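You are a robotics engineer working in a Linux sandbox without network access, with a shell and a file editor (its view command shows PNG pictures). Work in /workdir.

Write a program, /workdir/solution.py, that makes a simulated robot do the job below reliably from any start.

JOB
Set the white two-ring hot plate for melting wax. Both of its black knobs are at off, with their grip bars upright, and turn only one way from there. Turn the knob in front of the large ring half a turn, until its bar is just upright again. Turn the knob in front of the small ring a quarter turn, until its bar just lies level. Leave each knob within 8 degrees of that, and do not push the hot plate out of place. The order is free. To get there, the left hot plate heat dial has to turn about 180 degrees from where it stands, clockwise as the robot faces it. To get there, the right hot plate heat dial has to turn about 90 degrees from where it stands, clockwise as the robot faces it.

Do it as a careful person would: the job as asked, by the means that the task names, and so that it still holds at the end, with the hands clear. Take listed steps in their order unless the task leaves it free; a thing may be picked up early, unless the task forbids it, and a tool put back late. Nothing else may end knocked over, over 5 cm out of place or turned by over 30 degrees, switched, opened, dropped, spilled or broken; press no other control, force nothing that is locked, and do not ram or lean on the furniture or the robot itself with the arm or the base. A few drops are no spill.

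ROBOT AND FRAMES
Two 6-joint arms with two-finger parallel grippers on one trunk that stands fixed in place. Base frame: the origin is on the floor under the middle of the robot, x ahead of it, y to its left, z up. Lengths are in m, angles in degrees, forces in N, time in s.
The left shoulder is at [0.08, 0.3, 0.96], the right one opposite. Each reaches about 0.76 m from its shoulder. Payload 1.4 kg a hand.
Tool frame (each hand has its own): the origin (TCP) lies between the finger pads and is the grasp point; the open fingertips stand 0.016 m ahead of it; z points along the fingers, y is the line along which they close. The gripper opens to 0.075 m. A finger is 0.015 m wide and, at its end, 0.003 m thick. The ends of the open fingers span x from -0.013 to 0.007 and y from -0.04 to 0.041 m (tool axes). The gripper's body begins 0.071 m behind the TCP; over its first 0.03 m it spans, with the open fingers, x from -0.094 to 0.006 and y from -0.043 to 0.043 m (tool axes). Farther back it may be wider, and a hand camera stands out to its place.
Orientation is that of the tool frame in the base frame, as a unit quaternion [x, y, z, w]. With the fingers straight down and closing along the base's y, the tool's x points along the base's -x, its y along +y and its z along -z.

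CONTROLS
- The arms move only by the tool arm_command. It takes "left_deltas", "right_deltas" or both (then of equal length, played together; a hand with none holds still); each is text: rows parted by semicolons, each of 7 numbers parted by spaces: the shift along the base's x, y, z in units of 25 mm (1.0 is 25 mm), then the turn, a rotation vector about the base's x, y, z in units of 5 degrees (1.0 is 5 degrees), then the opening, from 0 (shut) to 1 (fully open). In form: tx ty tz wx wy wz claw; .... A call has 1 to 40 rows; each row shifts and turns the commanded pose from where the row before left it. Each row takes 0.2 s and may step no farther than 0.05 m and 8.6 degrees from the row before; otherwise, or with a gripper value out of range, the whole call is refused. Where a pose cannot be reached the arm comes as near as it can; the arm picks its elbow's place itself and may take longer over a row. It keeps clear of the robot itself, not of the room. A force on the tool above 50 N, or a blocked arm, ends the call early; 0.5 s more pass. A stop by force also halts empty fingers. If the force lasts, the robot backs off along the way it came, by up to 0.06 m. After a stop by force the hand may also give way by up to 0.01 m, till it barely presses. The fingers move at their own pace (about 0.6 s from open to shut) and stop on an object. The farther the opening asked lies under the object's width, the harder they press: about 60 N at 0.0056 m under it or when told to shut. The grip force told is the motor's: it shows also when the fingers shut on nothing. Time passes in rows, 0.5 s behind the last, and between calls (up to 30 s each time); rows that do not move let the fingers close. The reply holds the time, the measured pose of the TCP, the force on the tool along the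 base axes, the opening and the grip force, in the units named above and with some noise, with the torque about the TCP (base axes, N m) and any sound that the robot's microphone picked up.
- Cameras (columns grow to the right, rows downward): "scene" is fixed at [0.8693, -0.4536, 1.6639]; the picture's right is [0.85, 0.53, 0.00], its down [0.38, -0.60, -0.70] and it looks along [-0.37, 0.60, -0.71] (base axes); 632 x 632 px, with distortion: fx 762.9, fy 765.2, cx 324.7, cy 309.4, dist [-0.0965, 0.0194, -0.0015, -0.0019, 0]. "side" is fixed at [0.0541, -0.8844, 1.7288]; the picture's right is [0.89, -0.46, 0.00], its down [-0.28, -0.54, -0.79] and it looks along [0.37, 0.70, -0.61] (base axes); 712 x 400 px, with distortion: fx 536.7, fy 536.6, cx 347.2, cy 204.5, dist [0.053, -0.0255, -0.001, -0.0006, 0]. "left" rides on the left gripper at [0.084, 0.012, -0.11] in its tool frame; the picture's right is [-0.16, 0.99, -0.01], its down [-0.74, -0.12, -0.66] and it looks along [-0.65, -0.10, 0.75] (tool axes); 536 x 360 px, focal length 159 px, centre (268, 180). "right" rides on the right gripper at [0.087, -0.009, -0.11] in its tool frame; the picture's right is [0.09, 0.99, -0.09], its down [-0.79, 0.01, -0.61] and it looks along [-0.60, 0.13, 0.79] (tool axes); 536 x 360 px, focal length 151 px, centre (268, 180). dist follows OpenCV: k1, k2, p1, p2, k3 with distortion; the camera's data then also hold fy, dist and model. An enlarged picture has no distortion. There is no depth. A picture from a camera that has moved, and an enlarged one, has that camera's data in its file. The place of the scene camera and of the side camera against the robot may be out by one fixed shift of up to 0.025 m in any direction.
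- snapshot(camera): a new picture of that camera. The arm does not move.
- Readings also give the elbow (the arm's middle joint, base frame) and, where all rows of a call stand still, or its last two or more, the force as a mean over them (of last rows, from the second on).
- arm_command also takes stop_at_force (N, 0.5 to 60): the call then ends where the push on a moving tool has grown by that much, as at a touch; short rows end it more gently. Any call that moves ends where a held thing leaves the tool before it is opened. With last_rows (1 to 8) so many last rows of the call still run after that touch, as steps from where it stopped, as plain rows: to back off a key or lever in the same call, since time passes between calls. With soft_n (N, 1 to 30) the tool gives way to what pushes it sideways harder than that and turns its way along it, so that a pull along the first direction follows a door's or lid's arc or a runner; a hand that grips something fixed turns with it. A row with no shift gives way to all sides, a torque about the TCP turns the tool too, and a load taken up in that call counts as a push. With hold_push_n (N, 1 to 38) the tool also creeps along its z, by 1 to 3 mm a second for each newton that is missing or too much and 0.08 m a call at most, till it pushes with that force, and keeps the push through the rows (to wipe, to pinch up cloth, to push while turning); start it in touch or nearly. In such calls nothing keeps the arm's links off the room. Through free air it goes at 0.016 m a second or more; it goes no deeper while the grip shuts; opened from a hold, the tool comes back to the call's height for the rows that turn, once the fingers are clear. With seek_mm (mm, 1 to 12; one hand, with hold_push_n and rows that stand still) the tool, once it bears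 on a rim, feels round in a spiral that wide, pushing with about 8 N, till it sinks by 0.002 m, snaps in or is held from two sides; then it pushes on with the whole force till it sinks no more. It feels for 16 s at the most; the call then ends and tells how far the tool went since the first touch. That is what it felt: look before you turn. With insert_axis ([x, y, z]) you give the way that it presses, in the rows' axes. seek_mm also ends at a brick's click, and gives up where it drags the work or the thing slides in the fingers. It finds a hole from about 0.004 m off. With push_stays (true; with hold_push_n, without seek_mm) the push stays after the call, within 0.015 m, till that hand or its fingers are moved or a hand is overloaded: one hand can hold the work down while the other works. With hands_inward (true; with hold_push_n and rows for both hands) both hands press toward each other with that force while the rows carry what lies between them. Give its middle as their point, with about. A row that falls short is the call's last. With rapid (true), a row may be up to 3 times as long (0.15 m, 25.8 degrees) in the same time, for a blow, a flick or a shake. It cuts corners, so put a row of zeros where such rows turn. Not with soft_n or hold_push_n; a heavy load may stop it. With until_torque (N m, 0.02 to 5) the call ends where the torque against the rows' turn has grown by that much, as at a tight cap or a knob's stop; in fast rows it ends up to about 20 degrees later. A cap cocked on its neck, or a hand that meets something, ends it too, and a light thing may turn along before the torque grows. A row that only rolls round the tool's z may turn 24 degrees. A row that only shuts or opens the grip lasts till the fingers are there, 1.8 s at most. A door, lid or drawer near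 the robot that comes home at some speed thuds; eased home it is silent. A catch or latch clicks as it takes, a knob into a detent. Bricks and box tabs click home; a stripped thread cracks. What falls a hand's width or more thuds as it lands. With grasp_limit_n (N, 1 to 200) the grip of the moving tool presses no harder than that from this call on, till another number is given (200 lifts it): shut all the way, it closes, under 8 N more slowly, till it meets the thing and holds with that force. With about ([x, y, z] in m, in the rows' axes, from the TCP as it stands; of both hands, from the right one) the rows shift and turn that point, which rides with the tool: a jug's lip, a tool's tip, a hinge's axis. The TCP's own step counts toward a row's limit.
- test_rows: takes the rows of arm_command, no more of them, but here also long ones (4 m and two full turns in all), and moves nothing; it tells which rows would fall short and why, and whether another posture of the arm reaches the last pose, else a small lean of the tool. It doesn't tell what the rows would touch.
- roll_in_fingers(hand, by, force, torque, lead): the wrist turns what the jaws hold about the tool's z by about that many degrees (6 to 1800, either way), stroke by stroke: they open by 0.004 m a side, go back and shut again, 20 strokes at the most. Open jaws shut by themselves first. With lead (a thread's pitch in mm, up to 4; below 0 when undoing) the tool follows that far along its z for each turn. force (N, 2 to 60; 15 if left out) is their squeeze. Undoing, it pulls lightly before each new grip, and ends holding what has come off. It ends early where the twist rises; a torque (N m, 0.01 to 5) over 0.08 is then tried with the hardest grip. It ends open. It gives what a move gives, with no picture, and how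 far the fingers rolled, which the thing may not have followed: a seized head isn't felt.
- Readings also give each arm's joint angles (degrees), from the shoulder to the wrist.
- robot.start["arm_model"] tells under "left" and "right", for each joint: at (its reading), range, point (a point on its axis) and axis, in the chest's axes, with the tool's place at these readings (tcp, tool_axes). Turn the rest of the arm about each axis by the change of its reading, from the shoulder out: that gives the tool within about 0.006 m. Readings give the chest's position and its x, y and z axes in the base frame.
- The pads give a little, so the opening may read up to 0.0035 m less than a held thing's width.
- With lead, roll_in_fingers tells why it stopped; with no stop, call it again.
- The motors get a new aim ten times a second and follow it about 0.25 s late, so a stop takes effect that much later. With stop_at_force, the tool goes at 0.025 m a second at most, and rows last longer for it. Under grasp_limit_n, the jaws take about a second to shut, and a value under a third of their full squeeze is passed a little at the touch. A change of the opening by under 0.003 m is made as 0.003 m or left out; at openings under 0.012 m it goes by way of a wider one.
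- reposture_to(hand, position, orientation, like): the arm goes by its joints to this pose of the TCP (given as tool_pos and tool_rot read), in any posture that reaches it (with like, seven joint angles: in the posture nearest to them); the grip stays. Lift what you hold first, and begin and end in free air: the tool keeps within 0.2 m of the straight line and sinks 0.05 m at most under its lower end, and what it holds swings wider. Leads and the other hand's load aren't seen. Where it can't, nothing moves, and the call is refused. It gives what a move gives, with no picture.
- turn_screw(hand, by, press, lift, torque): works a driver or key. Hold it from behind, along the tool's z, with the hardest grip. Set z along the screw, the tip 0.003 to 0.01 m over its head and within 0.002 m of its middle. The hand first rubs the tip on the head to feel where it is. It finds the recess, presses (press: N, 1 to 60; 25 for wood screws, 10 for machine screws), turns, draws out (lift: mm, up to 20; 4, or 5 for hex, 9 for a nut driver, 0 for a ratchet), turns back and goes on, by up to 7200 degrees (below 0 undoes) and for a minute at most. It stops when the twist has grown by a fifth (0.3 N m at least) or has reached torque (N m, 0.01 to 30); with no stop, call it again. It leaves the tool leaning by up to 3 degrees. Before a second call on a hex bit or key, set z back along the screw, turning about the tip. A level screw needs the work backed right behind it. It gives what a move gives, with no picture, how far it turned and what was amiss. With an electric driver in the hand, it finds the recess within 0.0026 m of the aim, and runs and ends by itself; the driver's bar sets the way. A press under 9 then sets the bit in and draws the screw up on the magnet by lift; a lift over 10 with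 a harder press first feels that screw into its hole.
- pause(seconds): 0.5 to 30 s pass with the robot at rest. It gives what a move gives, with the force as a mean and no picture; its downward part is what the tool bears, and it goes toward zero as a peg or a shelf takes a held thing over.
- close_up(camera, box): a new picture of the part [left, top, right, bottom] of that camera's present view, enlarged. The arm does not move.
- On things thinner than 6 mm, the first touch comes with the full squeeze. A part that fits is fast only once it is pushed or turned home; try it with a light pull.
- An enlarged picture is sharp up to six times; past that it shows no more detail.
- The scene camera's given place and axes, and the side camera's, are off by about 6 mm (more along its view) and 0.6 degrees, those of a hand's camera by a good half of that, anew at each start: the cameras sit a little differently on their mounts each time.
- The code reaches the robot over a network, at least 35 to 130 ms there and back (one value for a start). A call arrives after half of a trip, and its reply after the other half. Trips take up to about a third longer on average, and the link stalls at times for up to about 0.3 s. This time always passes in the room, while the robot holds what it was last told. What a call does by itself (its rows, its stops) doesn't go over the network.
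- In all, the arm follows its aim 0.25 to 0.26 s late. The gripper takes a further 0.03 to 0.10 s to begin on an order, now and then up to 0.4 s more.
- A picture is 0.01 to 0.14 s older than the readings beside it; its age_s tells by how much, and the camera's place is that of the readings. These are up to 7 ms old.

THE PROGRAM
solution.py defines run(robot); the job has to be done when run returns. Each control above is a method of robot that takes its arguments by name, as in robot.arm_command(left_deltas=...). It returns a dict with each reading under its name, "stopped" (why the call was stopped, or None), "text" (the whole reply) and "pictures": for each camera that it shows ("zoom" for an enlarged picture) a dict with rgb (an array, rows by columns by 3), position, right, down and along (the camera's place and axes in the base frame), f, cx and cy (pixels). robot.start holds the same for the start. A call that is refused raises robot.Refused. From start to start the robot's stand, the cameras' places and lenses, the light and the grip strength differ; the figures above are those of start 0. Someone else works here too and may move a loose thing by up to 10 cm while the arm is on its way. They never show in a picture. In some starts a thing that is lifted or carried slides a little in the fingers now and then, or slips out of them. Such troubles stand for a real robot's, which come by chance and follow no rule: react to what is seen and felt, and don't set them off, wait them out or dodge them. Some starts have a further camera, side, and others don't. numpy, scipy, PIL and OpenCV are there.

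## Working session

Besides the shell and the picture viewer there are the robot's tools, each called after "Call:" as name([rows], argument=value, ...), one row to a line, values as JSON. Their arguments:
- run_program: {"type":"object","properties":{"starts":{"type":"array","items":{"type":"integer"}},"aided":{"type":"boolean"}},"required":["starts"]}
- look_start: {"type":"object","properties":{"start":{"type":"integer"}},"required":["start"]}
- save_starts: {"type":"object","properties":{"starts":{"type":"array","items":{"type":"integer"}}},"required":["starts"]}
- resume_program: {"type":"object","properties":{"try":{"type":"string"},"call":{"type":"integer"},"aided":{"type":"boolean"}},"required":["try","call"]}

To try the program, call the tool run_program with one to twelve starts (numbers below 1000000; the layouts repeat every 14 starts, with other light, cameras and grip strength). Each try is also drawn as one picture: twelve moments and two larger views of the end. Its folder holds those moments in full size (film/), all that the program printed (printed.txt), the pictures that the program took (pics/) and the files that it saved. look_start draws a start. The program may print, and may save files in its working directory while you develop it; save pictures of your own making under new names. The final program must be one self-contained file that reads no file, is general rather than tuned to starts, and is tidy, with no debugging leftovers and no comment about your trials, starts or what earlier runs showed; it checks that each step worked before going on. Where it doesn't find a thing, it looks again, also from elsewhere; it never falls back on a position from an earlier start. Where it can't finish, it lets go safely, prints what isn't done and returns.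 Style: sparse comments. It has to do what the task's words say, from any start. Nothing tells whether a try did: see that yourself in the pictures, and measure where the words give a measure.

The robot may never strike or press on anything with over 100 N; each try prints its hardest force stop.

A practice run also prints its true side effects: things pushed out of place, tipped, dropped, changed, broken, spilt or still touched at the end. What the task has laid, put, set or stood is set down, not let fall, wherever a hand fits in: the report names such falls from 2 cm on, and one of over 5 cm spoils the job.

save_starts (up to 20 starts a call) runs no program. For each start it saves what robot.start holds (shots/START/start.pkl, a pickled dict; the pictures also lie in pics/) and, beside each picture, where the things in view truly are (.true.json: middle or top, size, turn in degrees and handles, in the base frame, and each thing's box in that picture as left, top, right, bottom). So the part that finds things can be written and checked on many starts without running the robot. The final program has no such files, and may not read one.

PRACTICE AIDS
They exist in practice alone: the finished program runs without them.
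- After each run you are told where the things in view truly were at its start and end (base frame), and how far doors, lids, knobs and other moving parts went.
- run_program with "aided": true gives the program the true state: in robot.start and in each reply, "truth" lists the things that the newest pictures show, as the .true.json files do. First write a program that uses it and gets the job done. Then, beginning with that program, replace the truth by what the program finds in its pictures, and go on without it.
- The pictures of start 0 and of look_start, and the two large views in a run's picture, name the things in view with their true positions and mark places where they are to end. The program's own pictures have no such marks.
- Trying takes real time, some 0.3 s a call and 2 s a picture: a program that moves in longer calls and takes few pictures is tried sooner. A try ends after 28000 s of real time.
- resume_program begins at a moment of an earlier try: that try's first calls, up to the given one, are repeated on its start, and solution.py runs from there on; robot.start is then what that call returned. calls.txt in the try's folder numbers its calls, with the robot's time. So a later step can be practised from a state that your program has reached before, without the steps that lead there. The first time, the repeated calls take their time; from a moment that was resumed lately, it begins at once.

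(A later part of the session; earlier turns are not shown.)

View /workdir/v/m1.png

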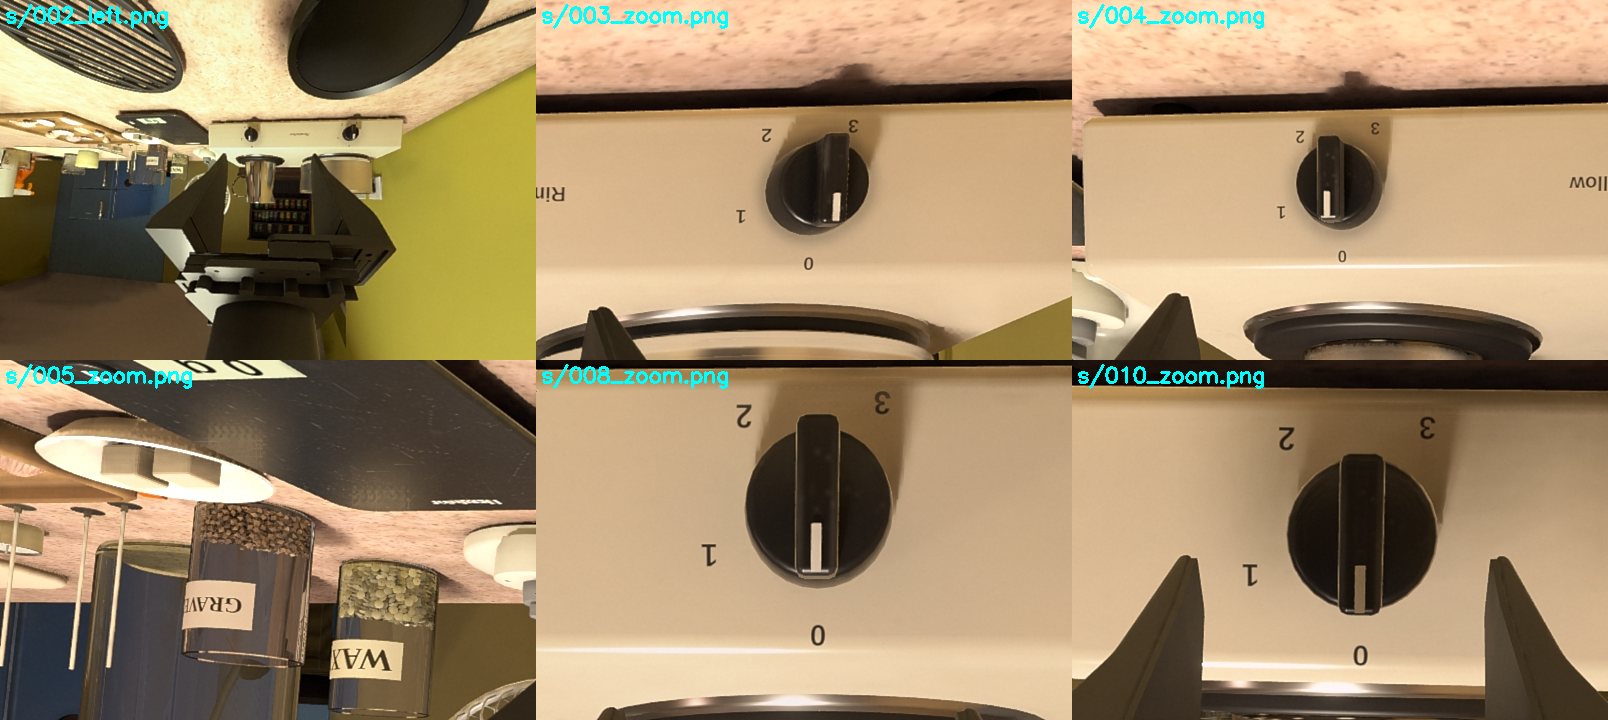

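```bash
cd /workdir && cat build.sh && cat src/a_head.py src/b_vision.py
```

```text
#!/bin/bash
cd /workdir
if [ "$1" = final ]; then cat src/[a-e]_*.py | grep -v '#DBG' | python -c "import sys,re; print(re.sub(r'\n{4,}','\n\n\n',sys.stdin.read()).rstrip())" > solution.py
else cat src/[a-e]_*.py src/z_debug.py > solution.py; fi
python -c "import ast;ast.parse(open('solution.py').read())" && wc -l solution.py
"""Sets the two knobs of the hot plate.

The knobs sit too low for the hand to roll round their axis. So a hand takes each
knob by its rim from obliquely above and turns it in short strokes, while the hand's
camera measures where the knob is and where its pointer stands.
"""
from collections import namedtuple
from contextlib import suppress

import cv2
import numpy as np
from scipy import ndimage
from scipy.optimize import least_squares
from scipy.spatial.transform import Rotation

UP = np.array([0.0, 0.0, 1.0])
GOALS = {"left": 180.0, "right": 90.0}
TOLERANCE = 2.5

# The hot plate in a knob's frame: x right, y up along the panel, z out of the panel.
PANEL_TILT = np.radians(10.4)
KNOB_SPACING = 0.230
KNOB_HEIGHT = 0.041
RIM_RADIUS, RIM_DEPTH = 0.0161, 0.0120
POINTER = np.array([0.01086, 0.00493, 0.00111, 0.02564])  # middle's radius, half length, half width, depth
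NUMERALS = np.array([[-0.0002, 0.0279], [0.0259, 0.0093], [0.0177, -0.0214], [-0.0139, -0.0239]])
PANEL_FOOT = -0.0324

# The gripper in the tool frame; a finger's y counts outward from its pad.
FULL_OPENING, WORK_OPENING = 0.075, 0.048
FINGERTIP = np.array([[-20.8, 0, 0], [-6.8, 0, 16], [4, 0, 16], [4, 2.85, 16], [5.2, 6.7, -10]]) / 1000
FINGER = np.array([[6, 3, 17], [-12, 3, 16], [6, 7, -10], [-30, 6, -11], [-50, 15, -35], [-50, 24, -50],
                   [6, 24, -50], [6, 24, -70], [-94, 24, -50], [-94, 24, -70]]) / 1000
CAMERA, CAMERA_RADIUS = np.array([0.093, 0.008, -0.12]), 0.016
PINCH = np.array([-0.007, 0, 0.016])
GRIP_FORCE = 25

# The pinch point's distance from the panel, and the further way back that clears the rim and the bar.
PINCH_DEPTH, OFF_RIM, OFF_BAR = 0.0055, 0.010, 0.025

# How far each joint stays behind its command through friction.
JOINT_SLACK = np.radians([0.23, 0.77, 0.44, 0.30, 0.23, 0.44])


class Failed(Exception):
    pass


class Pose(namedtuple("Pose", "p R")):
    def __matmul__(self, other):
        return Pose(self.p + self.R @ other.p, self.R @ other.R)

    def inverse(self):
        return Pose(-self.R.T @ self.p, self.R.T)

    def apply(self, points):
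        return np.asarray(points) @ self.R.T + self.p

    def shifted(self, by):
        return Pose(self.p + by, self.R)


def unit(v):
    return v / np.linalg.norm(v, axis=-1, keepdims=True)


def turn(vector):
    return Rotation.from_rotvec(vector).as_matrix()


def turn_between(a, b):
    return Rotation.from_matrix(b.R @ a.R.T).as_rotvec()


def points(x, y, z):
    return np.stack(np.broadcast_arrays(x, y, z), axis=-1).astype(float)


def clockwise(degrees):
    return turn([0, 0, -np.radians(degrees)])


# ---------------------------------------------------------------- seeing

class View:
    def __init__(self, picture, offset=0.0):
        axes = np.column_stack([picture[k] for k in ("right", "down", "along")])
        self.pose = Pose(np.asarray(picture["position"]) + offset, axes)
        self.f = picture["f"]
        self.centre = np.array([picture["cx"], picture["cy"]]) - 0.5
        self.raw = picture["rgb"].astype(np.float32) @ np.float32([0.35, 0.45, 0.2])
        self.grey = cv2.GaussianBlur(self.raw, (0, 0), 0.8)

    def project(self, places):
        c = (places - self.pose.p) @ self.pose.R
        return self.f * c[..., :2] / np.maximum(c[..., 2:], 1e-4) + self.centre

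    def ray(self, pixels):
        xy = (np.asarray(pixels) - self.centre) / self.f
        return unit(points(xy[..., 0], xy[..., 1], 1) @ self.pose.R.T)

    def sample(self, places):
        """Brightness at these places; nan outside the picture."""
        uv = self.project(places)
        return ndimage.map_coordinates(self.grey, [uv[..., 1], uv[..., 0]], order=1, cval=np.nan)

    def tone(self, places):
        return np.log(self.sample(places) + 8)

    def edges(self, places, normals, reach):
        """The sharpest step from dark to light along each normal, and whether it is a clear one."""
        steps = np.arange(-reach - 6e-4, reach + 6e-4, 1e-4)
        profile = self.sample(places[:, None] + steps[:, None] * normals[:, None])
        slope = np.nan_to_num(ndimage.gaussian_filter1d(profile, 1.5, axis=1, order=1))
        i, k = np.arange(len(places)), 6 + slope[:, 6:-6].argmax(axis=1)
        a, b, c = slope[i, k - 1], slope[i, k], slope[i, k + 1]
        at = steps[k] + 5e-5 * np.clip((c - a) / np.maximum(2 * b - a - c, 1e-6), -1, 1)
        clear = (b >= np.maximum(a, c)) & (profile[i, k + 5] > 1.2 * profile[i, k - 5] + 3)
        return places + at[:, None] * normals, clear


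def panel_axes(right):
    right = unit(right)
    front = unit(np.cross(right, UP))
    out = np.cos(PANEL_TILT) * front + np.sin(PANEL_TILT) * np.cross(front, right)
    return np.column_stack([right, np.cross(out, right), out])


def knob_pairs(view, count=3):
    """Rough frames of pairs of dark discs that lie side by side on a light ground, the best first."""
    cell = 0.002
    across, down = np.arange(0.4, -0.4, -cell), np.arange(0.0, -0.32, -cell)
    apart = round(KNOB_SPACING / cell)
    ring = [(round(12.5 * np.sin(a)), round(15 * np.cos(a))) for a in np.arange(12) * np.pi / 6]
    found = []
    for distance in 0.2 * 1.03 ** np.arange(38):
        plane = view.pose.p + points(distance, across, down[:, None])
        tone = view.tone(plane)
        middle = cv2.blur(np.nan_to_num(tone, nan=6), (11, 11))
        ground = cv2.blur(np.nan_to_num(tone), (3, 3))
        around = np.sort([np.roll(ground, by, (0, 1)) for by in ring], axis=0)
        disc = around[:4].mean(axis=0) - middle
        score = np.minimum(disc[:, :-apart], ndimage.maximum_filter(disc, (33, 3))[:, apart:])
        for i, j in np.argwhere((score > 0.25) & (score == ndimage.maximum_filter(score, 15))):
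            rows, columns = slice(max(i - 20, 0), i + 21), np.arange(max(j - 5, 0), min(j + 6, score.shape[1]))
            pair = [plane[rows, c].reshape(-1, 3)[disc[rows, c].argmax()] for c in (columns, columns + apart)]
            strip = np.percentile(view.tone(np.linspace(*pair, 41)[7:-7]), 25)
            found.append((min(score[i, j], strip - middle[i, j]), np.array(pair)))
    pairs, rays = [], []
    for score, pair in sorted(found, key=lambda entry: -entry[0]):
        ray = unit(pair - view.pose.p)
        if score > 0.25 and all(abs(ray - other).max() > 0.05 for other in rays):
            rays.append(ray)
            axes = panel_axes(pair[1] - pair[0])
            pair = view.pose.p + (pair - view.pose.p) * KNOB_SPACING / np.linalg.norm(pair[1] - pair[0])
            pairs.append([Pose(p - RIM_DEPTH * axes[:, 2], axes) for p in pair])
    return pairs[:count]


def centre_on_rim(view, knob):
    """Moves the knob's frame onto the best dark disc near it."""
    cell, span, pad = 0.0006, 60, 38
    axis = np.arange(-span - pad, span + pad + 1) * cell
    tone = view.tone(knob.apply(points(axis, axis[:, None], RIM_DEPTH)))
    around = np.arange(40) * np.pi / 20
    spokes = np.column_stack([np.sin(around), np.cos(around)])

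    def shifted(by):
        i, j = pad + np.round(by / cell).astype(int)
        return tone[i:i + 2 * span + 1, j:j + 2 * span + 1]

    scales = np.arange(0.84, 1.19, 0.02)
    score = np.array([
        np.mean([np.nan_to_num(np.clip(shifted(s * (r + 0.001)) - shifted(s * (r - 0.001)), -0.3, 0.7))
                 for s in spokes], axis=0) for r in scales * RIM_RADIUS])
    score = ndimage.gaussian_filter(score, 1, mode="nearest")
    k, i, j = np.unravel_index(score.argmax(), score.shape)
    if score[k, i, j] < 0.2:
        return None
    seen = knob.apply([axis[pad + j], axis[pad + i], RIM_DEPTH])
    return Pose(view.pose.p + (seen - view.pose.p) / scales[k] - RIM_DEPTH * knob.R[:, 2], knob.R)


def find_pointer(view, knob):
    """Angle of the white stripe on the bar, and its offset from where the knob's frame puts it."""
    middle, length, _, depth = POINTER
    stations = middle + length * np.array([-1.3, -0.8, -0.4, 0, 0.4, 0.8])
    probe = points(np.array([-24, -6, 0, 6, 24]) * 1e-4, stations[:, None], depth)
    axis = np.arange(-8, 9) * 0.0005
    offsets = points(axis, axis[:, None], 0).reshape(-1, 3)
    angles = np.arange(-40, 250, 3.0)
    score = []
    for angle in angles:
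        tone = view.tone(knob.apply(probe @ clockwise(angle).T + offsets[:, None, None]))
        stripe = tone[:, 1:, 1:4].min(axis=2)
        sides = stripe - tone[:, 1:, ::4].max(axis=2)
        score.append((sides.mean(axis=1) + sides.min(axis=1) + stripe[:, 0] - tone[:, 0, 2]) / 3)
    score = np.nan_to_num(score)
    i, j = np.unravel_index(score.argmax(), score.shape)
    return (angles[i], offsets[j]) if score[i, j] > 0.15 else None


def spot_knob(view, guess):
    knob = centre_on_rim(view, guess)
    pointer = knob and find_pointer(view, knob)
    return pointer and (knob, *pointer)


def rim_outline(view, knob):
    around = np.arange(48) * np.pi / 24
    spokes = points(np.cos(around), np.sin(around), 0)
    eye = knob.inverse().apply(view.pose.p)
    # Seen at a grazing angle the rim's wall mirrors the panel, and its front edge is the outline.
    grazing = (spokes @ eye - RIM_RADIUS) / eye[2]
    sharp = abs(grazing - 0.14) > 0.06
    outline = spokes * RIM_RADIUS + points(0, 0, np.where(grazing < 0.14, RIM_DEPTH, 0.001))
    return outline[sharp], spokes[sharp]


def pointer_outline():
    middle, length, width, depth = POINTER
    along, across = middle + length * np.linspace(-0.8, 0.8, 9), width * np.linspace(-0.5, 0.5, 5)
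    sides = [(points(s * width, along, depth), [-s, 0, 0]) for s in (-1, 1)]
    sides.append((points(across, middle - length, depth), [0, 1, 0]))
    return np.vstack([p for p, _ in sides]), np.vstack([np.tile(n, (len(p), 1)) for p, n in sides])


def find_numerals(view, knob):
    axis = np.arange(-45, 46) * 2e-4
    found = {}
    for number, (x, y) in enumerate(NUMERALS):
        patch = knob.apply(points(x + axis, y + axis[:, None], 0))
        grey = np.nan_to_num(view.sample(patch))
        ground = ndimage.grey_closing(grey, size=11)
        ink = (ground - grey) / (ground + 8)
        labels, _ = ndimage.label(ink > 0.2, np.ones((3, 3)))
        for label, box in enumerate(ndimage.find_objects(labels), 1):
            tall, wide = (s.stop - s.start for s in box)
            if 18 <= tall <= 29 and 10 <= wide <= 23:
                i, j = ndimage.center_of_mass(ink * (labels == label))
                beside = ground[ndimage.binary_dilation(labels == label, iterations=3)]
                if np.hypot(i - 45, j - 45) < 22 and beside.min() > 0.6 * np.median(beside):
                    found[number] = knob.apply([x + (j - 45) * 2e-4, y + (i - 45) * 2e-4, 0])
    return found


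def match_marks(view, knob, angle, offset, reach):
    """For rim, pointer, panel foot and numerals: model points, normals and where they are seen."""
    def match(model, normals, frame, how_far):
        seen, clear = view.edges(frame.apply(model), normals @ frame.R.T, how_far)
        return model[clear], normals[clear], seen[clear]

    along = np.linspace(-0.06, 0.06, 31)
    numerals = find_numerals(view, knob)
    return [match(*rim_outline(view, knob), knob, reach),
            match(*pointer_outline(), knob @ Pose(offset, clockwise(angle)), 0.0008),
            match(points(along, PANEL_FOOT, 0), points(0 * along, 1, 0), knob, 2 * reach),
            (np.repeat(points(*NUMERALS[list(numerals)].T, 0), 2, axis=0),
             np.tile(np.eye(3)[:2], (len(numerals), 1)),
             np.repeat(np.reshape(list(numerals.values()), (-1, 3)), 2, axis=0))]


def mark_errors(view, marks, knob, angle):
    errors = []
    for (model, normals, seen), spin in zip(marks, (0, angle, 0, 0)):
        back = Pose(knob.p, knob.R @ clockwise(spin)).inverse()
        eye = back.apply(view.pose.p)
        rays = back.apply(seen) - eye
        hits = eye + rays * (model[:, 2:] - eye[2]) / rays[:, 2:]
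        errors.append(((hits - model) * normals).sum(axis=1))
    return errors


def fit_knob(view, guess):
    """The knob's frame and its pointer's angle from a close-up, or None."""
    spotted = spot_knob(view, guess)
    if spotted is None:
        return None
    knob, angle, offset = spotted

    def varied(x):
        return Pose(knob.p + x[:3] * 1e-3, turn(np.radians(x[3:6])) @ knob.R), angle + x[6]

    def misfit(x):
        pose, spin = varied(x)
        errors = mark_errors(view, marks, pose, spin)
        robust = [weight * np.arcsinh(e / 1.5e-4) for e, weight in zip(errors, (1, 1, 1, 3))]
        return np.concatenate(robust + [np.degrees(turn_between(guess, pose)) / 4])

    for reach in (0.0015, 0.001, 0.0006):
        marks = match_marks(view, knob, angle, offset, reach)
        knob, angle = varied(least_squares(misfit, np.zeros(7), loss="soft_l1", max_nfev=25).x)
        offset = np.zeros(3)
    rim, stripe, foot, numerals = (np.sum(abs(e) < 4e-4) for e in mark_errors(view, marks, knob, angle))
    DEBUG.update(marks=marks, counts=(rim, stripe, foot, numerals))  #DBG
    if rim >= 16 and stripe >= 15 and (numerals >= 4 or foot >= 8):
        return knob, angle
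    return None


def finger_outline(view, tool, width):
    places, normals = [], []
    for side in (-1, 1):
        corners = tool.apply((FINGERTIP + [0, width / 2, 0]) * [1, side, 1])
        for a, b, count in zip(corners, corners[1:], (8, 4, 4, 9)):
            places.append(a + (b - a) * np.linspace(0.2, 0.85, count)[:, None])
            normals.append(side * unit(np.cross(b - a, places[-1] - view.pose.p)))
    return np.vstack(places), np.vstack(normals)


def mount_error(view, tool, width):
    """How far the camera sits from its stated place, told by the fingertips; None if unclear."""
    places, normals = finger_outline(view, tool, width)
    along = unit(tool.p - view.pose.p)
    axes = np.array([tool.R[:, 1], np.cross(along, tool.R[:, 1]), along])
    across, deep = np.arange(-16, 17) * 0.0006, np.arange(-7, 8) * 0.002
    shifts = points(across, across[:, None], deep[:, None, None]).reshape(-1, 1, 3) @ axes
    step = view.tone(places + shifts + 0.0006 * normals) - view.tone(places + shifts - 0.0006 * normals)
    shift = shifts[np.nan_to_num(np.clip(step, -0.2, 0.5)).mean(axis=1).argmax(), 0]
    for reach in (0.001, 0.0005):
        seen, clear = view.edges(places + shift, normals, reach)
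        tangents = np.cross(normals, places - view.pose.p)
        sheets = unit(np.cross(seen - view.pose.p, tangents))
        fit = least_squares(lambda x: clear * ((places + x * 1e-3 - seen) * sheets).sum(axis=1) / 1e-4,
                            shift * 1e3, loss="cauchy")
        shift = fit.x * 1e-3
    matched = (clear & (abs(fit.fun) < 4)).reshape(2, -1).mean(axis=1)
    DEBUG.update(seen=seen, clear=clear, res=fit.fun, matched=matched, shift=-shift @ tool.R)  #DBG
    return -shift @ tool.R if matched.min() >= 0.6 and matched.mean() >= 0.75 else None


DEBUG = {}  #DBG
```

```bash
cd /workdir && cat src/c_arm.py src/d_plan.py src/e_task.py src/z_debug.py
```

```text
# ---------------------------------------------------------------- moving

class Links:
    """The arm's geometry. Joints: yaw, shoulder, elbow, wrist pitch, wrist yaw, roll."""

    def __init__(self, start, side):
        model = start["arm_model"][side]
        joints, axis = np.array(model["point"]) + start["chest position"], np.array(model["axis"][6])
        wrist = joints[6] + axis * ((joints[5] - joints[6]) @ axis)
        self.root = np.append(joints[0, :2], joints[1, 2])
        self.neck = np.linalg.norm((joints[1] - joints[0])[:2])
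        self.lengths = np.linalg.norm(np.diff([joints[1], joints[3], joints[4], wrist], axis=0), axis=1)
        self.wrist = np.array(model["tool_axes"]) @ (wrist - model["tcp"] - start["chest position"])

    def pose(self, q):
        pitches = np.cumsum(q[1:4])
        out = self.neck + self.lengths @ np.sin(pitches)
        R = turn(q[0] * UP) @ Rotation.from_euler("YXZ", [pitches[2], q[4], q[5]]).as_matrix()
        wrist = self.root + [out * np.cos(q[0]), out * np.sin(q[0]), self.lengths @ np.cos(pitches)]
        return Pose(wrist - R @ self.wrist, R)

    def solve(self, tool):
        """Joint angles for this pose, and how much reach is left there."""
        upper, fore, last = self.lengths
        wrist = tool.apply(self.wrist) - self.root
        yaw = np.arctan2(wrist[1], wrist[0])
        pitch, swing, roll = Rotation.from_matrix(turn(-yaw * UP) @ tool.R).as_euler("YXZ")
        pitch %= 2 * np.pi
        out = np.hypot(*wrist[:2]) - self.neck - last * np.sin(pitch)
        high = wrist[2] - last * np.cos(pitch)
        elbow = np.arccos(np.clip((out ** 2 + high ** 2 - upper ** 2 - fore ** 2) / (2 * upper * fore), -1, 1))
        shoulder = np.arctan2(out, high) - np.arctan2(fore * np.sin(elbow), upper + fore * np.cos(elbow))
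        q = np.array([yaw, shoulder, elbow, pitch - shoulder - elbow, swing, roll])
        return q, upper + fore - np.hypot(out, high)


class Arm:
    def __init__(self, robot, side):
        self.robot, self.side = robot, side
        self.links = Links(robot.start, side)
        self.opening = FULL_OPENING
        self.mount_errors = []
        self.read(robot.start)
        self.start_afresh()

    def read(self, reply):
        self.pose = Pose(np.array(reply[f"{self.side}_tool_pos"]),
                         Rotation.from_quat(reply[f"{self.side}_tool_rot"]).as_matrix())
        self.width = reply[f"{self.side}_gripper_width"]
        self.reply = reply  #DBG

    def start_afresh(self):
        self.aim = self.goal = self.pose
        self.lead = np.zeros(6)
        self.slack = np.array([-JOINT_SLACK, JOINT_SLACK])

    def row_to(self, goal):
        """One row that aims past the goal by as much as the moving joints lag."""
        q = self.links.solve(goal)[0]
        moved = q - self.links.solve(self.goal)[0]
        self.lead = np.clip(self.lead + 3 * moved, *self.slack)
        aim = goal @ self.links.pose(q).inverse() @ self.links.pose(q + self.lead)
        row = [*(aim.p - self.aim.p) / 0.025, *np.degrees(turn_between(self.aim, aim)) / 5,
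               self.opening / FULL_OPENING]
        self.aim, self.goal = aim, goal
        return " ".join(f"{x:.5f}" for x in row)

    def follow(self, goals, **options):
        rows = [self.row_to(goal) for goal in goals]
        for first in range(0, len(rows), 40):
            reply = self.robot.arm_command(**{f"{self.side}_deltas": ";".join(rows[first:first + 40])}, **options)
            self.read(reply)
            if reply["stopped"] or "out of reach" in reply["text"]:
                print(reply["text"])  #DBG
                self.start_afresh()
                raise Failed(f"the {self.side} arm fell short ({reply['stopped'] or 'out of reach'})")

    def move(self, *stations, step=0.02, **options):
        goals = [self.goal]
        for station in stations:
            last = goals[-1]
            shift, spin = station.p - last.p, turn_between(last, station)
            count = int(max(np.linalg.norm(shift) / step, np.linalg.norm(spin) / np.radians(5))) + 1
            goals += [Pose(last.p + k * shift, turn(k * spin) @ last.R) for k in np.arange(1, count + 1) / count]
        self.follow(goals[1:] + goals[-1:], **options)
        log(self, "move")  #DBG

    def settle(self, tolerance):
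        """Works off what is left of the way, and learns each joint's lag from it."""
        for _ in range(3):
            if np.linalg.norm(self.goal.p - self.pose.p) < tolerance:
                break
            error = self.links.solve(self.goal)[0] - self.links.solve(self.pose)[0]
            self.slack += (self.slack == self.lead) * np.clip(0.8 * error, -JOINT_SLACK / 2, JOINT_SLACK / 2)
            self.slack = np.sort(np.clip(self.slack, -3 * JOINT_SLACK, 3 * JOINT_SLACK), axis=0)
            self.lead += 3 * error
            self.follow([self.goal] * 2)
            log(self, " settle")  #DBG

    def set_opening(self, opening):
        self.opening = opening
        self.follow([self.goal] * 4, grasp_limit_n=GRIP_FORCE)
        log(self, "fingers")  #DBG

    def snapshot(self):
        return self.robot.snapshot(camera=self.side)["pictures"][self.side]

    def close_up(self, place, radius):
        wide = self.robot.start["pictures"][self.side]
        view = View(wide)
        view.pose = self.pose @ Arm(self.robot, self.side).pose.inverse() @ view.pose
        size = np.array(wide["rgb"].shape[1::-1])
        half = size * np.clip(radius * view.f / np.linalg.norm(place - view.pose.p) / size[1], 1 / 12, 0.49)
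        middle = np.clip(view.project(place), half, size - half)
        box = [int(x) for x in (*(middle - half), *(middle + half))]
        reply = self.robot.close_up(camera=self.side, box=box); DEBUG["truth"] = reply.get("truth"); return reply["pictures"]["zoom"]  #DBG
        return self.robot.close_up(camera=self.side, box=box)["pictures"]["zoom"]

    def view(self, picture):
        """The picture from the camera's corrected place."""
        return View(picture, self.pose.R @ np.median(self.mount_errors or [np.zeros(3)], axis=0))


# ---------------------------------------------------------------- planning

Plan = namedtuple("Plan", "merit tilt first last back")


def grip_pose(tilt, roll, back=0.0):
    """The tool in the knob's frame, leaning off its axis toward the side that lies roll degrees from up."""
    R = clockwise(roll) @ turn([-np.radians(tilt), 0, 0]) @ np.array([[0, -1, 0], [-1, 0, 0], [0, 0, -1.0]])
    return Pose(np.array([0, 0, PINCH_DEPTH + back]) - R @ PINCH, R)


def clearance(tool, side):
    """Least room between the hand, given in the knob's frame, and the counter with what stands on it."""
    def outside(a, b):
        return np.where((a > 0) & (b > 0), np.hypot(a, b), np.maximum(a, b))

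    around = np.arange(8) * np.pi / 4
    body = points(-0.044 + 0.029 * np.cos(around), 0.029 * np.sin(around), np.array([[-0.1], [-0.14], [-0.19]]))
    finger = FINGER + [0, WORK_OPENING / 2, 0]
    camera = CAMERA * [1, 1 if side == "left" else -1, 1]
    hull = np.vstack([finger, finger * [1, -1, 1], *body, camera])
    radii = np.append(np.zeros(len(hull) - 1), CAMERA_RADIUS)
    right, high, front = (tool.apply(hull) @ turn([PANEL_TILT, 0, 0]) + [0, KNOB_HEIGHT, 0]).T
    counter = high - radii
    flat_things = outside(0.112 - front, high - 0.023) - radii
    housing = outside(tool.apply(hull)[:, 2], high - 0.075)[np.linalg.norm(hull, axis=1) > 0.05]
    pan = outside(np.hypot(front + 0.141, right) - 0.105, high - 0.2)
    return min(room.min() for room in (counter, flat_things, housing, pan))


def plan_strokes(arm, knob):
    """The lean and the range of roll with the best blend of long strokes and room to spare."""
    rolls = np.arange(knob.least_roll, 81, 5)
    plans = [Plan(0, 0, 0, 0, 0)]
    for tilt in range(14, 35):
        reach = [arm.links.solve(knob.hand(tilt, roll))[1] for roll in rolls]
        held, off_rim, off_bar = ([clearance(grip_pose(tilt, roll, back), arm.side) for roll in rolls]
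                                  for back in (0, OFF_RIM, OFF_BAR))
        room = np.min([reach, held, off_rim], axis=0)
        for i in range(len(rolls)):
            for j in range(i + 3, min(i + 14, len(rolls))):
                least = min(room[i:j + 1].min(), 0.014)
                if least > 0.004:
                    back = OFF_BAR if min(off_bar[i:j + 1]) > 0.008 else OFF_RIM
                    plans.append(Plan(least ** 1.5 * (j - i - 1), tilt, rolls[i], rolls[j], back))
    return max(plans, key=lambda plan: (plan.merit, plan.tilt, -abs(plan.first + plan.last)))


# ---------------------------------------------------------------- the job

class Knob:
    def __init__(self, name):
        self.name, self.goal = name, GOALS[name]
        self.least_roll = -25 if name == "left" else -60  # keeps the wrist off the wall beside the hot plate
        self.frame = self.angle = None
        self.sightings = []

    def place(self, frame, roll=None):
        """The arm misreads its pose, so the knob seems to lie elsewhere for each roll of the hand."""
        moved = roll is None or np.linalg.norm(frame.p - self.seen_from(roll).p) > 0.015
        others = [] if moved else [s for s in self.sightings if abs(s[0] - roll) > 12]
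        self.sightings = [] if roll is None else others[-1:] + [(roll, *frame.p)]
        self.frame = frame

    def seen_from(self, roll):
        if roll is None or not self.sightings:
            return self.frame
        rolls, *coordinates = np.transpose(sorted(self.sightings))
        return Pose(np.array([np.interp(roll, rolls, c) for c in coordinates]), self.frame.R)

    def hand(self, tilt, roll, back=0.0):
        return self.seen_from(roll) @ grip_pose(tilt, roll, back)

    def arc(self, tilt, start, end, back, step):
        return [self.hand(tilt, roll, back) for roll in np.linspace(start, end, int(abs(end - start) / step) + 2)]


def lookout(x, y, z):
    return Pose(np.array([x, y, z]), panel_axes(np.array([0, -1.0, 0])) @ grip_pose(30, 0).R)


def find_knobs(arm, knobs, wanted):
    """Finds both knobs from above the counter, trying several places to look from."""
    y = 0.22 if wanted is knobs[0] or wanted.frame is None else wanted.frame.p[1] + 0.05
    if arm.goal.p[2] < 1.0:
        arm.move(arm.goal.shifted((1.01 - arm.goal.p[2]) * UP))
    index = knobs.index(wanted)
    for place in ((0.42, y, 1.09), (0.48, y - 0.06, 1.08), (0.45, y + 0.06, 1.07), (0.38, y - 0.1, 1.12)):
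        arm.move(lookout(*place))
        for pair in knob_pairs(arm.view(arm.snapshot())):
            own, other = pair[index], pair[1 - index]
            fit = fit_knob(arm.view(arm.close_up(own.p, 0.045)), own)
            print("look", wanted.name, own.p, fit and (fit[0].p, fit[1]), DEBUG.get("counts"))  #DBG
            if fit and spot_knob(arm.view(arm.close_up(other.p, 0.045)), other):
                for i, knob in enumerate(knobs):
                    knob.place(fit[0].shifted((i - index) * KNOB_SPACING * fit[0].R[:, 0]))
                return
    raise Failed("the knobs were not found")


def measure(arm, knob, roll=None):
    """Reads the knob's place and angle in a close-up."""
    guess = knob.seen_from(roll)
    for radius in (0.04, 0.06):
        picture = arm.close_up(guess.apply([0, 0, RIM_DEPTH]), radius)
        if roll is not None and len(arm.mount_errors) < 5:
            error = mount_error(View(picture), arm.pose, arm.width)
            print("  mount", error is not None, DEBUG["shift"] * 1000, DEBUG["matched"])  #DBG
            if error is not None:
                arm.mount_errors.append(error)
        fit = fit_knob(arm.view(picture), guess)
        record(arm, knob, picture, guess, fit, roll)  #DBG
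        if fit:
            knob.place(fit[0], roll)
            knob.angle = fit[1]
            return
    raise Failed("the knob was lost from sight")


def line_up(arm, knob, tilt, roll, back, tolerance):
    """Moves to a pose on the knob's axis until the camera shows the fingers to be there."""
    for _ in range(5):
        arm.move(knob.hand(tilt, roll, back), step=0.002 + back / 4)
        arm.settle(tolerance * 2 / 3)
        measure(arm, knob, roll)
        error = knob.frame.inverse().apply(arm.pose.apply(PINCH)) - [0, 0, PINCH_DEPTH + back]
        if (abs(error @ clockwise(roll)) < tolerance * np.array([1, 1, 0.7])).all():
            return
    raise Failed("the fingers could not be lined up with the knob")


def approach(arm, knob):
    """Comes up to the knob in steps, looking at each, and ends at the first roll of the returned plan."""
    def planned():
        plan = plan_strokes(arm, knob)
        print("plan", arm.side, plan)  #DBG
        if not plan.merit:
            raise Failed("the knob is out of reach")
        return plan

    arm.opening = WORK_OPENING
    for back, lift in ((0.09, 0.05), (0.05, 0.015)):
        plan = planned()
        roll = np.clip(0, plan.first, plan.last)
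        arm.move(knob.hand(plan.tilt, roll, back).shifted(lift * UP))
        measure(arm, knob)
    for tilt, roll in ((plan.tilt, roll), (28, 30), (29, 10)):
        if not arm.mount_errors:
            line_up(arm, knob, tilt, roll, OFF_BAR, 0.005)
    if not arm.mount_errors:
        raise Failed("the fingertips were not seen")
    plan = planned()
    arm.move(knob.hand(plan.tilt, plan.last, OFF_BAR).shifted((OFF_BAR - plan.back) * UP))
    measure(arm, knob, plan.last)
    line_up(arm, knob, plan.tilt, plan.first, OFF_BAR, 0.005)
    return plan


def stroke(arm, knob, tilt, start, end):
    line_up(arm, knob, tilt, start, OFF_RIM, 0.005)
    line_up(arm, knob, tilt, start, 0.0, 0.003)
    arm.set_opening(0)
    if abs(arm.width - 2 * RIM_RADIUS) > 0.004:
        raise Failed("the fingers missed the rim")
    arm.move(*knob.arc(tilt, start, end, 0.0, 2.5))
    arm.set_opening(WORK_OPENING)
    measure(arm, knob, end)


def set_knob(arm, knob):
    _, tilt, first, last, back = approach(arm, knob)
    roll, misses = first, 0
    for _ in range(25):
        remaining = knob.goal - knob.angle
        if abs(remaining) <= TOLERANCE or misses == 3:
            break
        size = min(abs(remaining), last - first)
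        low = np.clip(-size / 2, first, last - size)
        start, end = (low, low + size) if remaining > 0 else (low + size, low)
        arm.move(*knob.arc(tilt, roll, start, back, 4), step=0.006)
        before = knob.angle  #DBG
        stroke(arm, knob, tilt, start, end)
        print("STROKE %s asked %.1f got %.1f -> %.1f" % (knob.name, end - start, knob.angle - before, knob.angle))  #DBG
        roll = end
        misses = misses + 1 if abs(remaining) - abs(knob.goal - knob.angle) < 0.2 * size else 0
    rest = np.clip(0, first, last)
    arm.move(*knob.arc(tilt, roll, rest, back, 4), knob.hand(tilt, rest, OFF_BAR), step=0.006)
    measure(arm, knob, rest)
    if abs(knob.goal - knob.angle) > 2 * TOLERANCE:
        raise Failed(f"the knob stands at {knob.angle:.0f} degrees")


def withdraw(arm):
    """Lets go and backs away from the hot plate."""
    if arm.opening < WORK_OPENING:
        arm.set_opening(WORK_OPENING)
    if arm.goal.p[0] > 0.5:
        clear = arm.goal.shifted([-0.012, 0, 0.003])
        arm.move(clear, clear.shifted([-0.016, 0, 0.012]), step=0.005)
        arm.move(arm.goal.shifted([-0.07, 0, 0.07]))


def choose_arm(arms, knob):
    """The left arm, unless the right one reaches the knob far better."""
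    left, right = arms
    if knob.frame is not None and plan_strokes(right, knob).merit > 3 * plan_strokes(left, knob).merit:
        return right
    return left


def run(robot):
    arms = [Arm(robot, side) for side in ("left", "right")]
    knobs = [Knob(name) for name in GOALS]
    arm = arms[0]
    for knob in knobs:
        for _ in range(4):
            try:
                chosen = choose_arm(arms, knob)
                if chosen is not arm:
                    arm.move(lookout(0.4, arm.links.root[1], 1.09))
                    arm = chosen
                find_knobs(arm, knobs, knob)
                set_knob(arm, knob)
                print(f"The {knob.name} knob is turned by {knob.angle:.0f} degrees.")
                break
            except (Failed, robot.Refused) as failure:
                trouble = failure
                print("TROUBLE", failure)  #DBG
            finally:
                with suppress(Failed, robot.Refused):
                    withdraw(arm)
        else:
            print(f"The {knob.name} knob is not set: {trouble}.")
    dump()  #DBG


import pickle
np.set_printoptions(precision=4, suppress=True, linewidth=200, legacy="1.25")
RECORDS = []
LINES = []
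_print = print


def print(*a):
    line = " ".join(map(str, a))
    LINES.append(line)
    if line.startswith(("The ", "TROUBLE", "  NOFIT")):
        _print(line)


def log(arm, tag):
    r, h = arm.reply, arm.side
    sound = [l for l in r["text"].splitlines() if "sound" in l.lower() or "click" in l.lower()]
    print(f"  {tag} t{r['clock']} p", arm.pose.p, "err", np.round((arm.pose.p - arm.goal.p) * 1e3, 1),
          np.round(np.degrees(turn_between(arm.goal, arm.pose)), 1), "dq", np.round(np.degrees(arm.links.solve(arm.pose)[0] - arm.links.solve(arm.goal)[0]), 2), "lead", np.round(np.degrees(arm.lead), 2), "F", r[h + "_wrist_force"], r[h + "_torque"],
          "w", arm.width, r[h + "_gripper_force"], *sound)


def record(arm, knob, picture, guess, fit, roll):
    truth = next((t for t in DEBUG.get("truth") or [] if t["name"].startswith(knob.name + " hot plate")), None)
    RECORDS.append(dict(side=arm.side, name=knob.name, tool=tuple(arm.pose), w=arm.width, picture=picture, guess=tuple(guess),
                        fit=fit and (tuple(fit[0]), fit[1]), roll=roll, truth=truth, mount=np.median(arm.mount_errors or [np.zeros(3)], axis=0)))
    if fit:
        print("  SEEN", len(RECORDS) - 1, knob.name, "roll", roll, "angle %.1f" % fit[1], "moved", np.round((fit[0].p - guess.p) @ guess.R * 1e3, 1),
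              np.round(np.degrees(turn_between(guess, fit[0])) @ guess.R, 1), "pinch", np.round(fit[0].inverse().apply(arm.pose.apply(PINCH)) * 1e3, 1), DEBUG["counts"])
    else:
        print("  NOFIT", len(RECORDS) - 1, DEBUG.get("counts"))
    DEBUG.pop("counts", None)


def dump():
    open("log.txt", "w").write("\n".join(LINES) + "\n")
    pickle.dump(RECORDS, open("data.pkl", "wb"))
```

```bash
cd /workdir && ls runs | tail -12; grep -n -B14 -A4 "TROUBLE" runs/012_start42/log.txt | cut -c1-260 | head -60
```

```text
010_start0
010_start1
010_start9
011_start3
011_start4
011_start9
012_start42
012_start44
012_start48
012_start52
012_start54
012_start56
20-left_joint angles: [14.6, 70.4, 0.0, 18.5, 37.6, 110.8, -25.1]
21-left_elbow: [0.3201, 0.232, 1.0479]
22-left hand out of reach, approached as far as the arm can: row 4 (row 4: the arm is stretched; short by 0.002 m and 4.0 degrees)
23-right_tool_pos: [0.3065, -0.3001, 0.8844]
24-right_tool_rot: [0.001, 1.0, 0.004, 0.003]
25-right_wrist_force: [-1.0, 0.0, 0.9]
26-right_torque: [0.0, 0.02, -0.01]
27-right_gripper_width: 0.075
28-right_gripper_force: 0.0
29-right_joint angles: [-0.3, 7.9, 0.0, 118.4, 53.4, 89.6, -0.2]
30-right_elbow: [0.116, -0.3001, 1.222]
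31-left joints allow a turn about the tool's z of: [90.0, -140.0]
32-chest position: [-0.0, -0.0, 0.9601]
33-chest axes: [[1.0, 0.0, 0.0], [0.0, 1.0, 0.0], [0.0, 0.0, 1.0]]
34:TROUBLE the left arm fell short (out of reach)
35-  move t18.2 p [0.6972 0.2069 0.9535] err [ -0.7   1.  -10.2] [-0.7  1.1 -0.1] dq [ 0.3   0.52  0.51  0.02  0.83 -0.56] lead [-0.23 -0.77  0.44 -0.3  -0.23 -0.44] F [7.7, -1.5, 1.3] [0.0, 0.02, -0.08] w 0.048 0.1
36-  move t20.2 p [0.6277 0.2079 1.0262] err [-0.2  2.  -7.5] [-0.7  0.5  0.1] dq [ 0.43 -0.05  1.32 -0.83  0.81 -0.48] lead [-0.23 -0.77  0.44  0.3  -0.23 -0.44] F [4.7, -1.6, 1.8] [-0.02, -0.08, -0.05] w 0.048 0.0
37-  move t23.6 p [0.4193 0.2226 1.0848] err [-0.7  2.6 -5.2] [-0.7  0.3 -0.3] dq [ 1.01 -0.51  1.5  -0.96  1.53  0.31] lead [ 0.23 -0.77  0.44  0.3   0.23 -0.44] F [1.2, -2.1, 1.8] [0.04, -0.04, -0.02] w 0.048 0.0
38-look left [0.749  0.1968 0.9252] None (37, 11, 31, 2)
```

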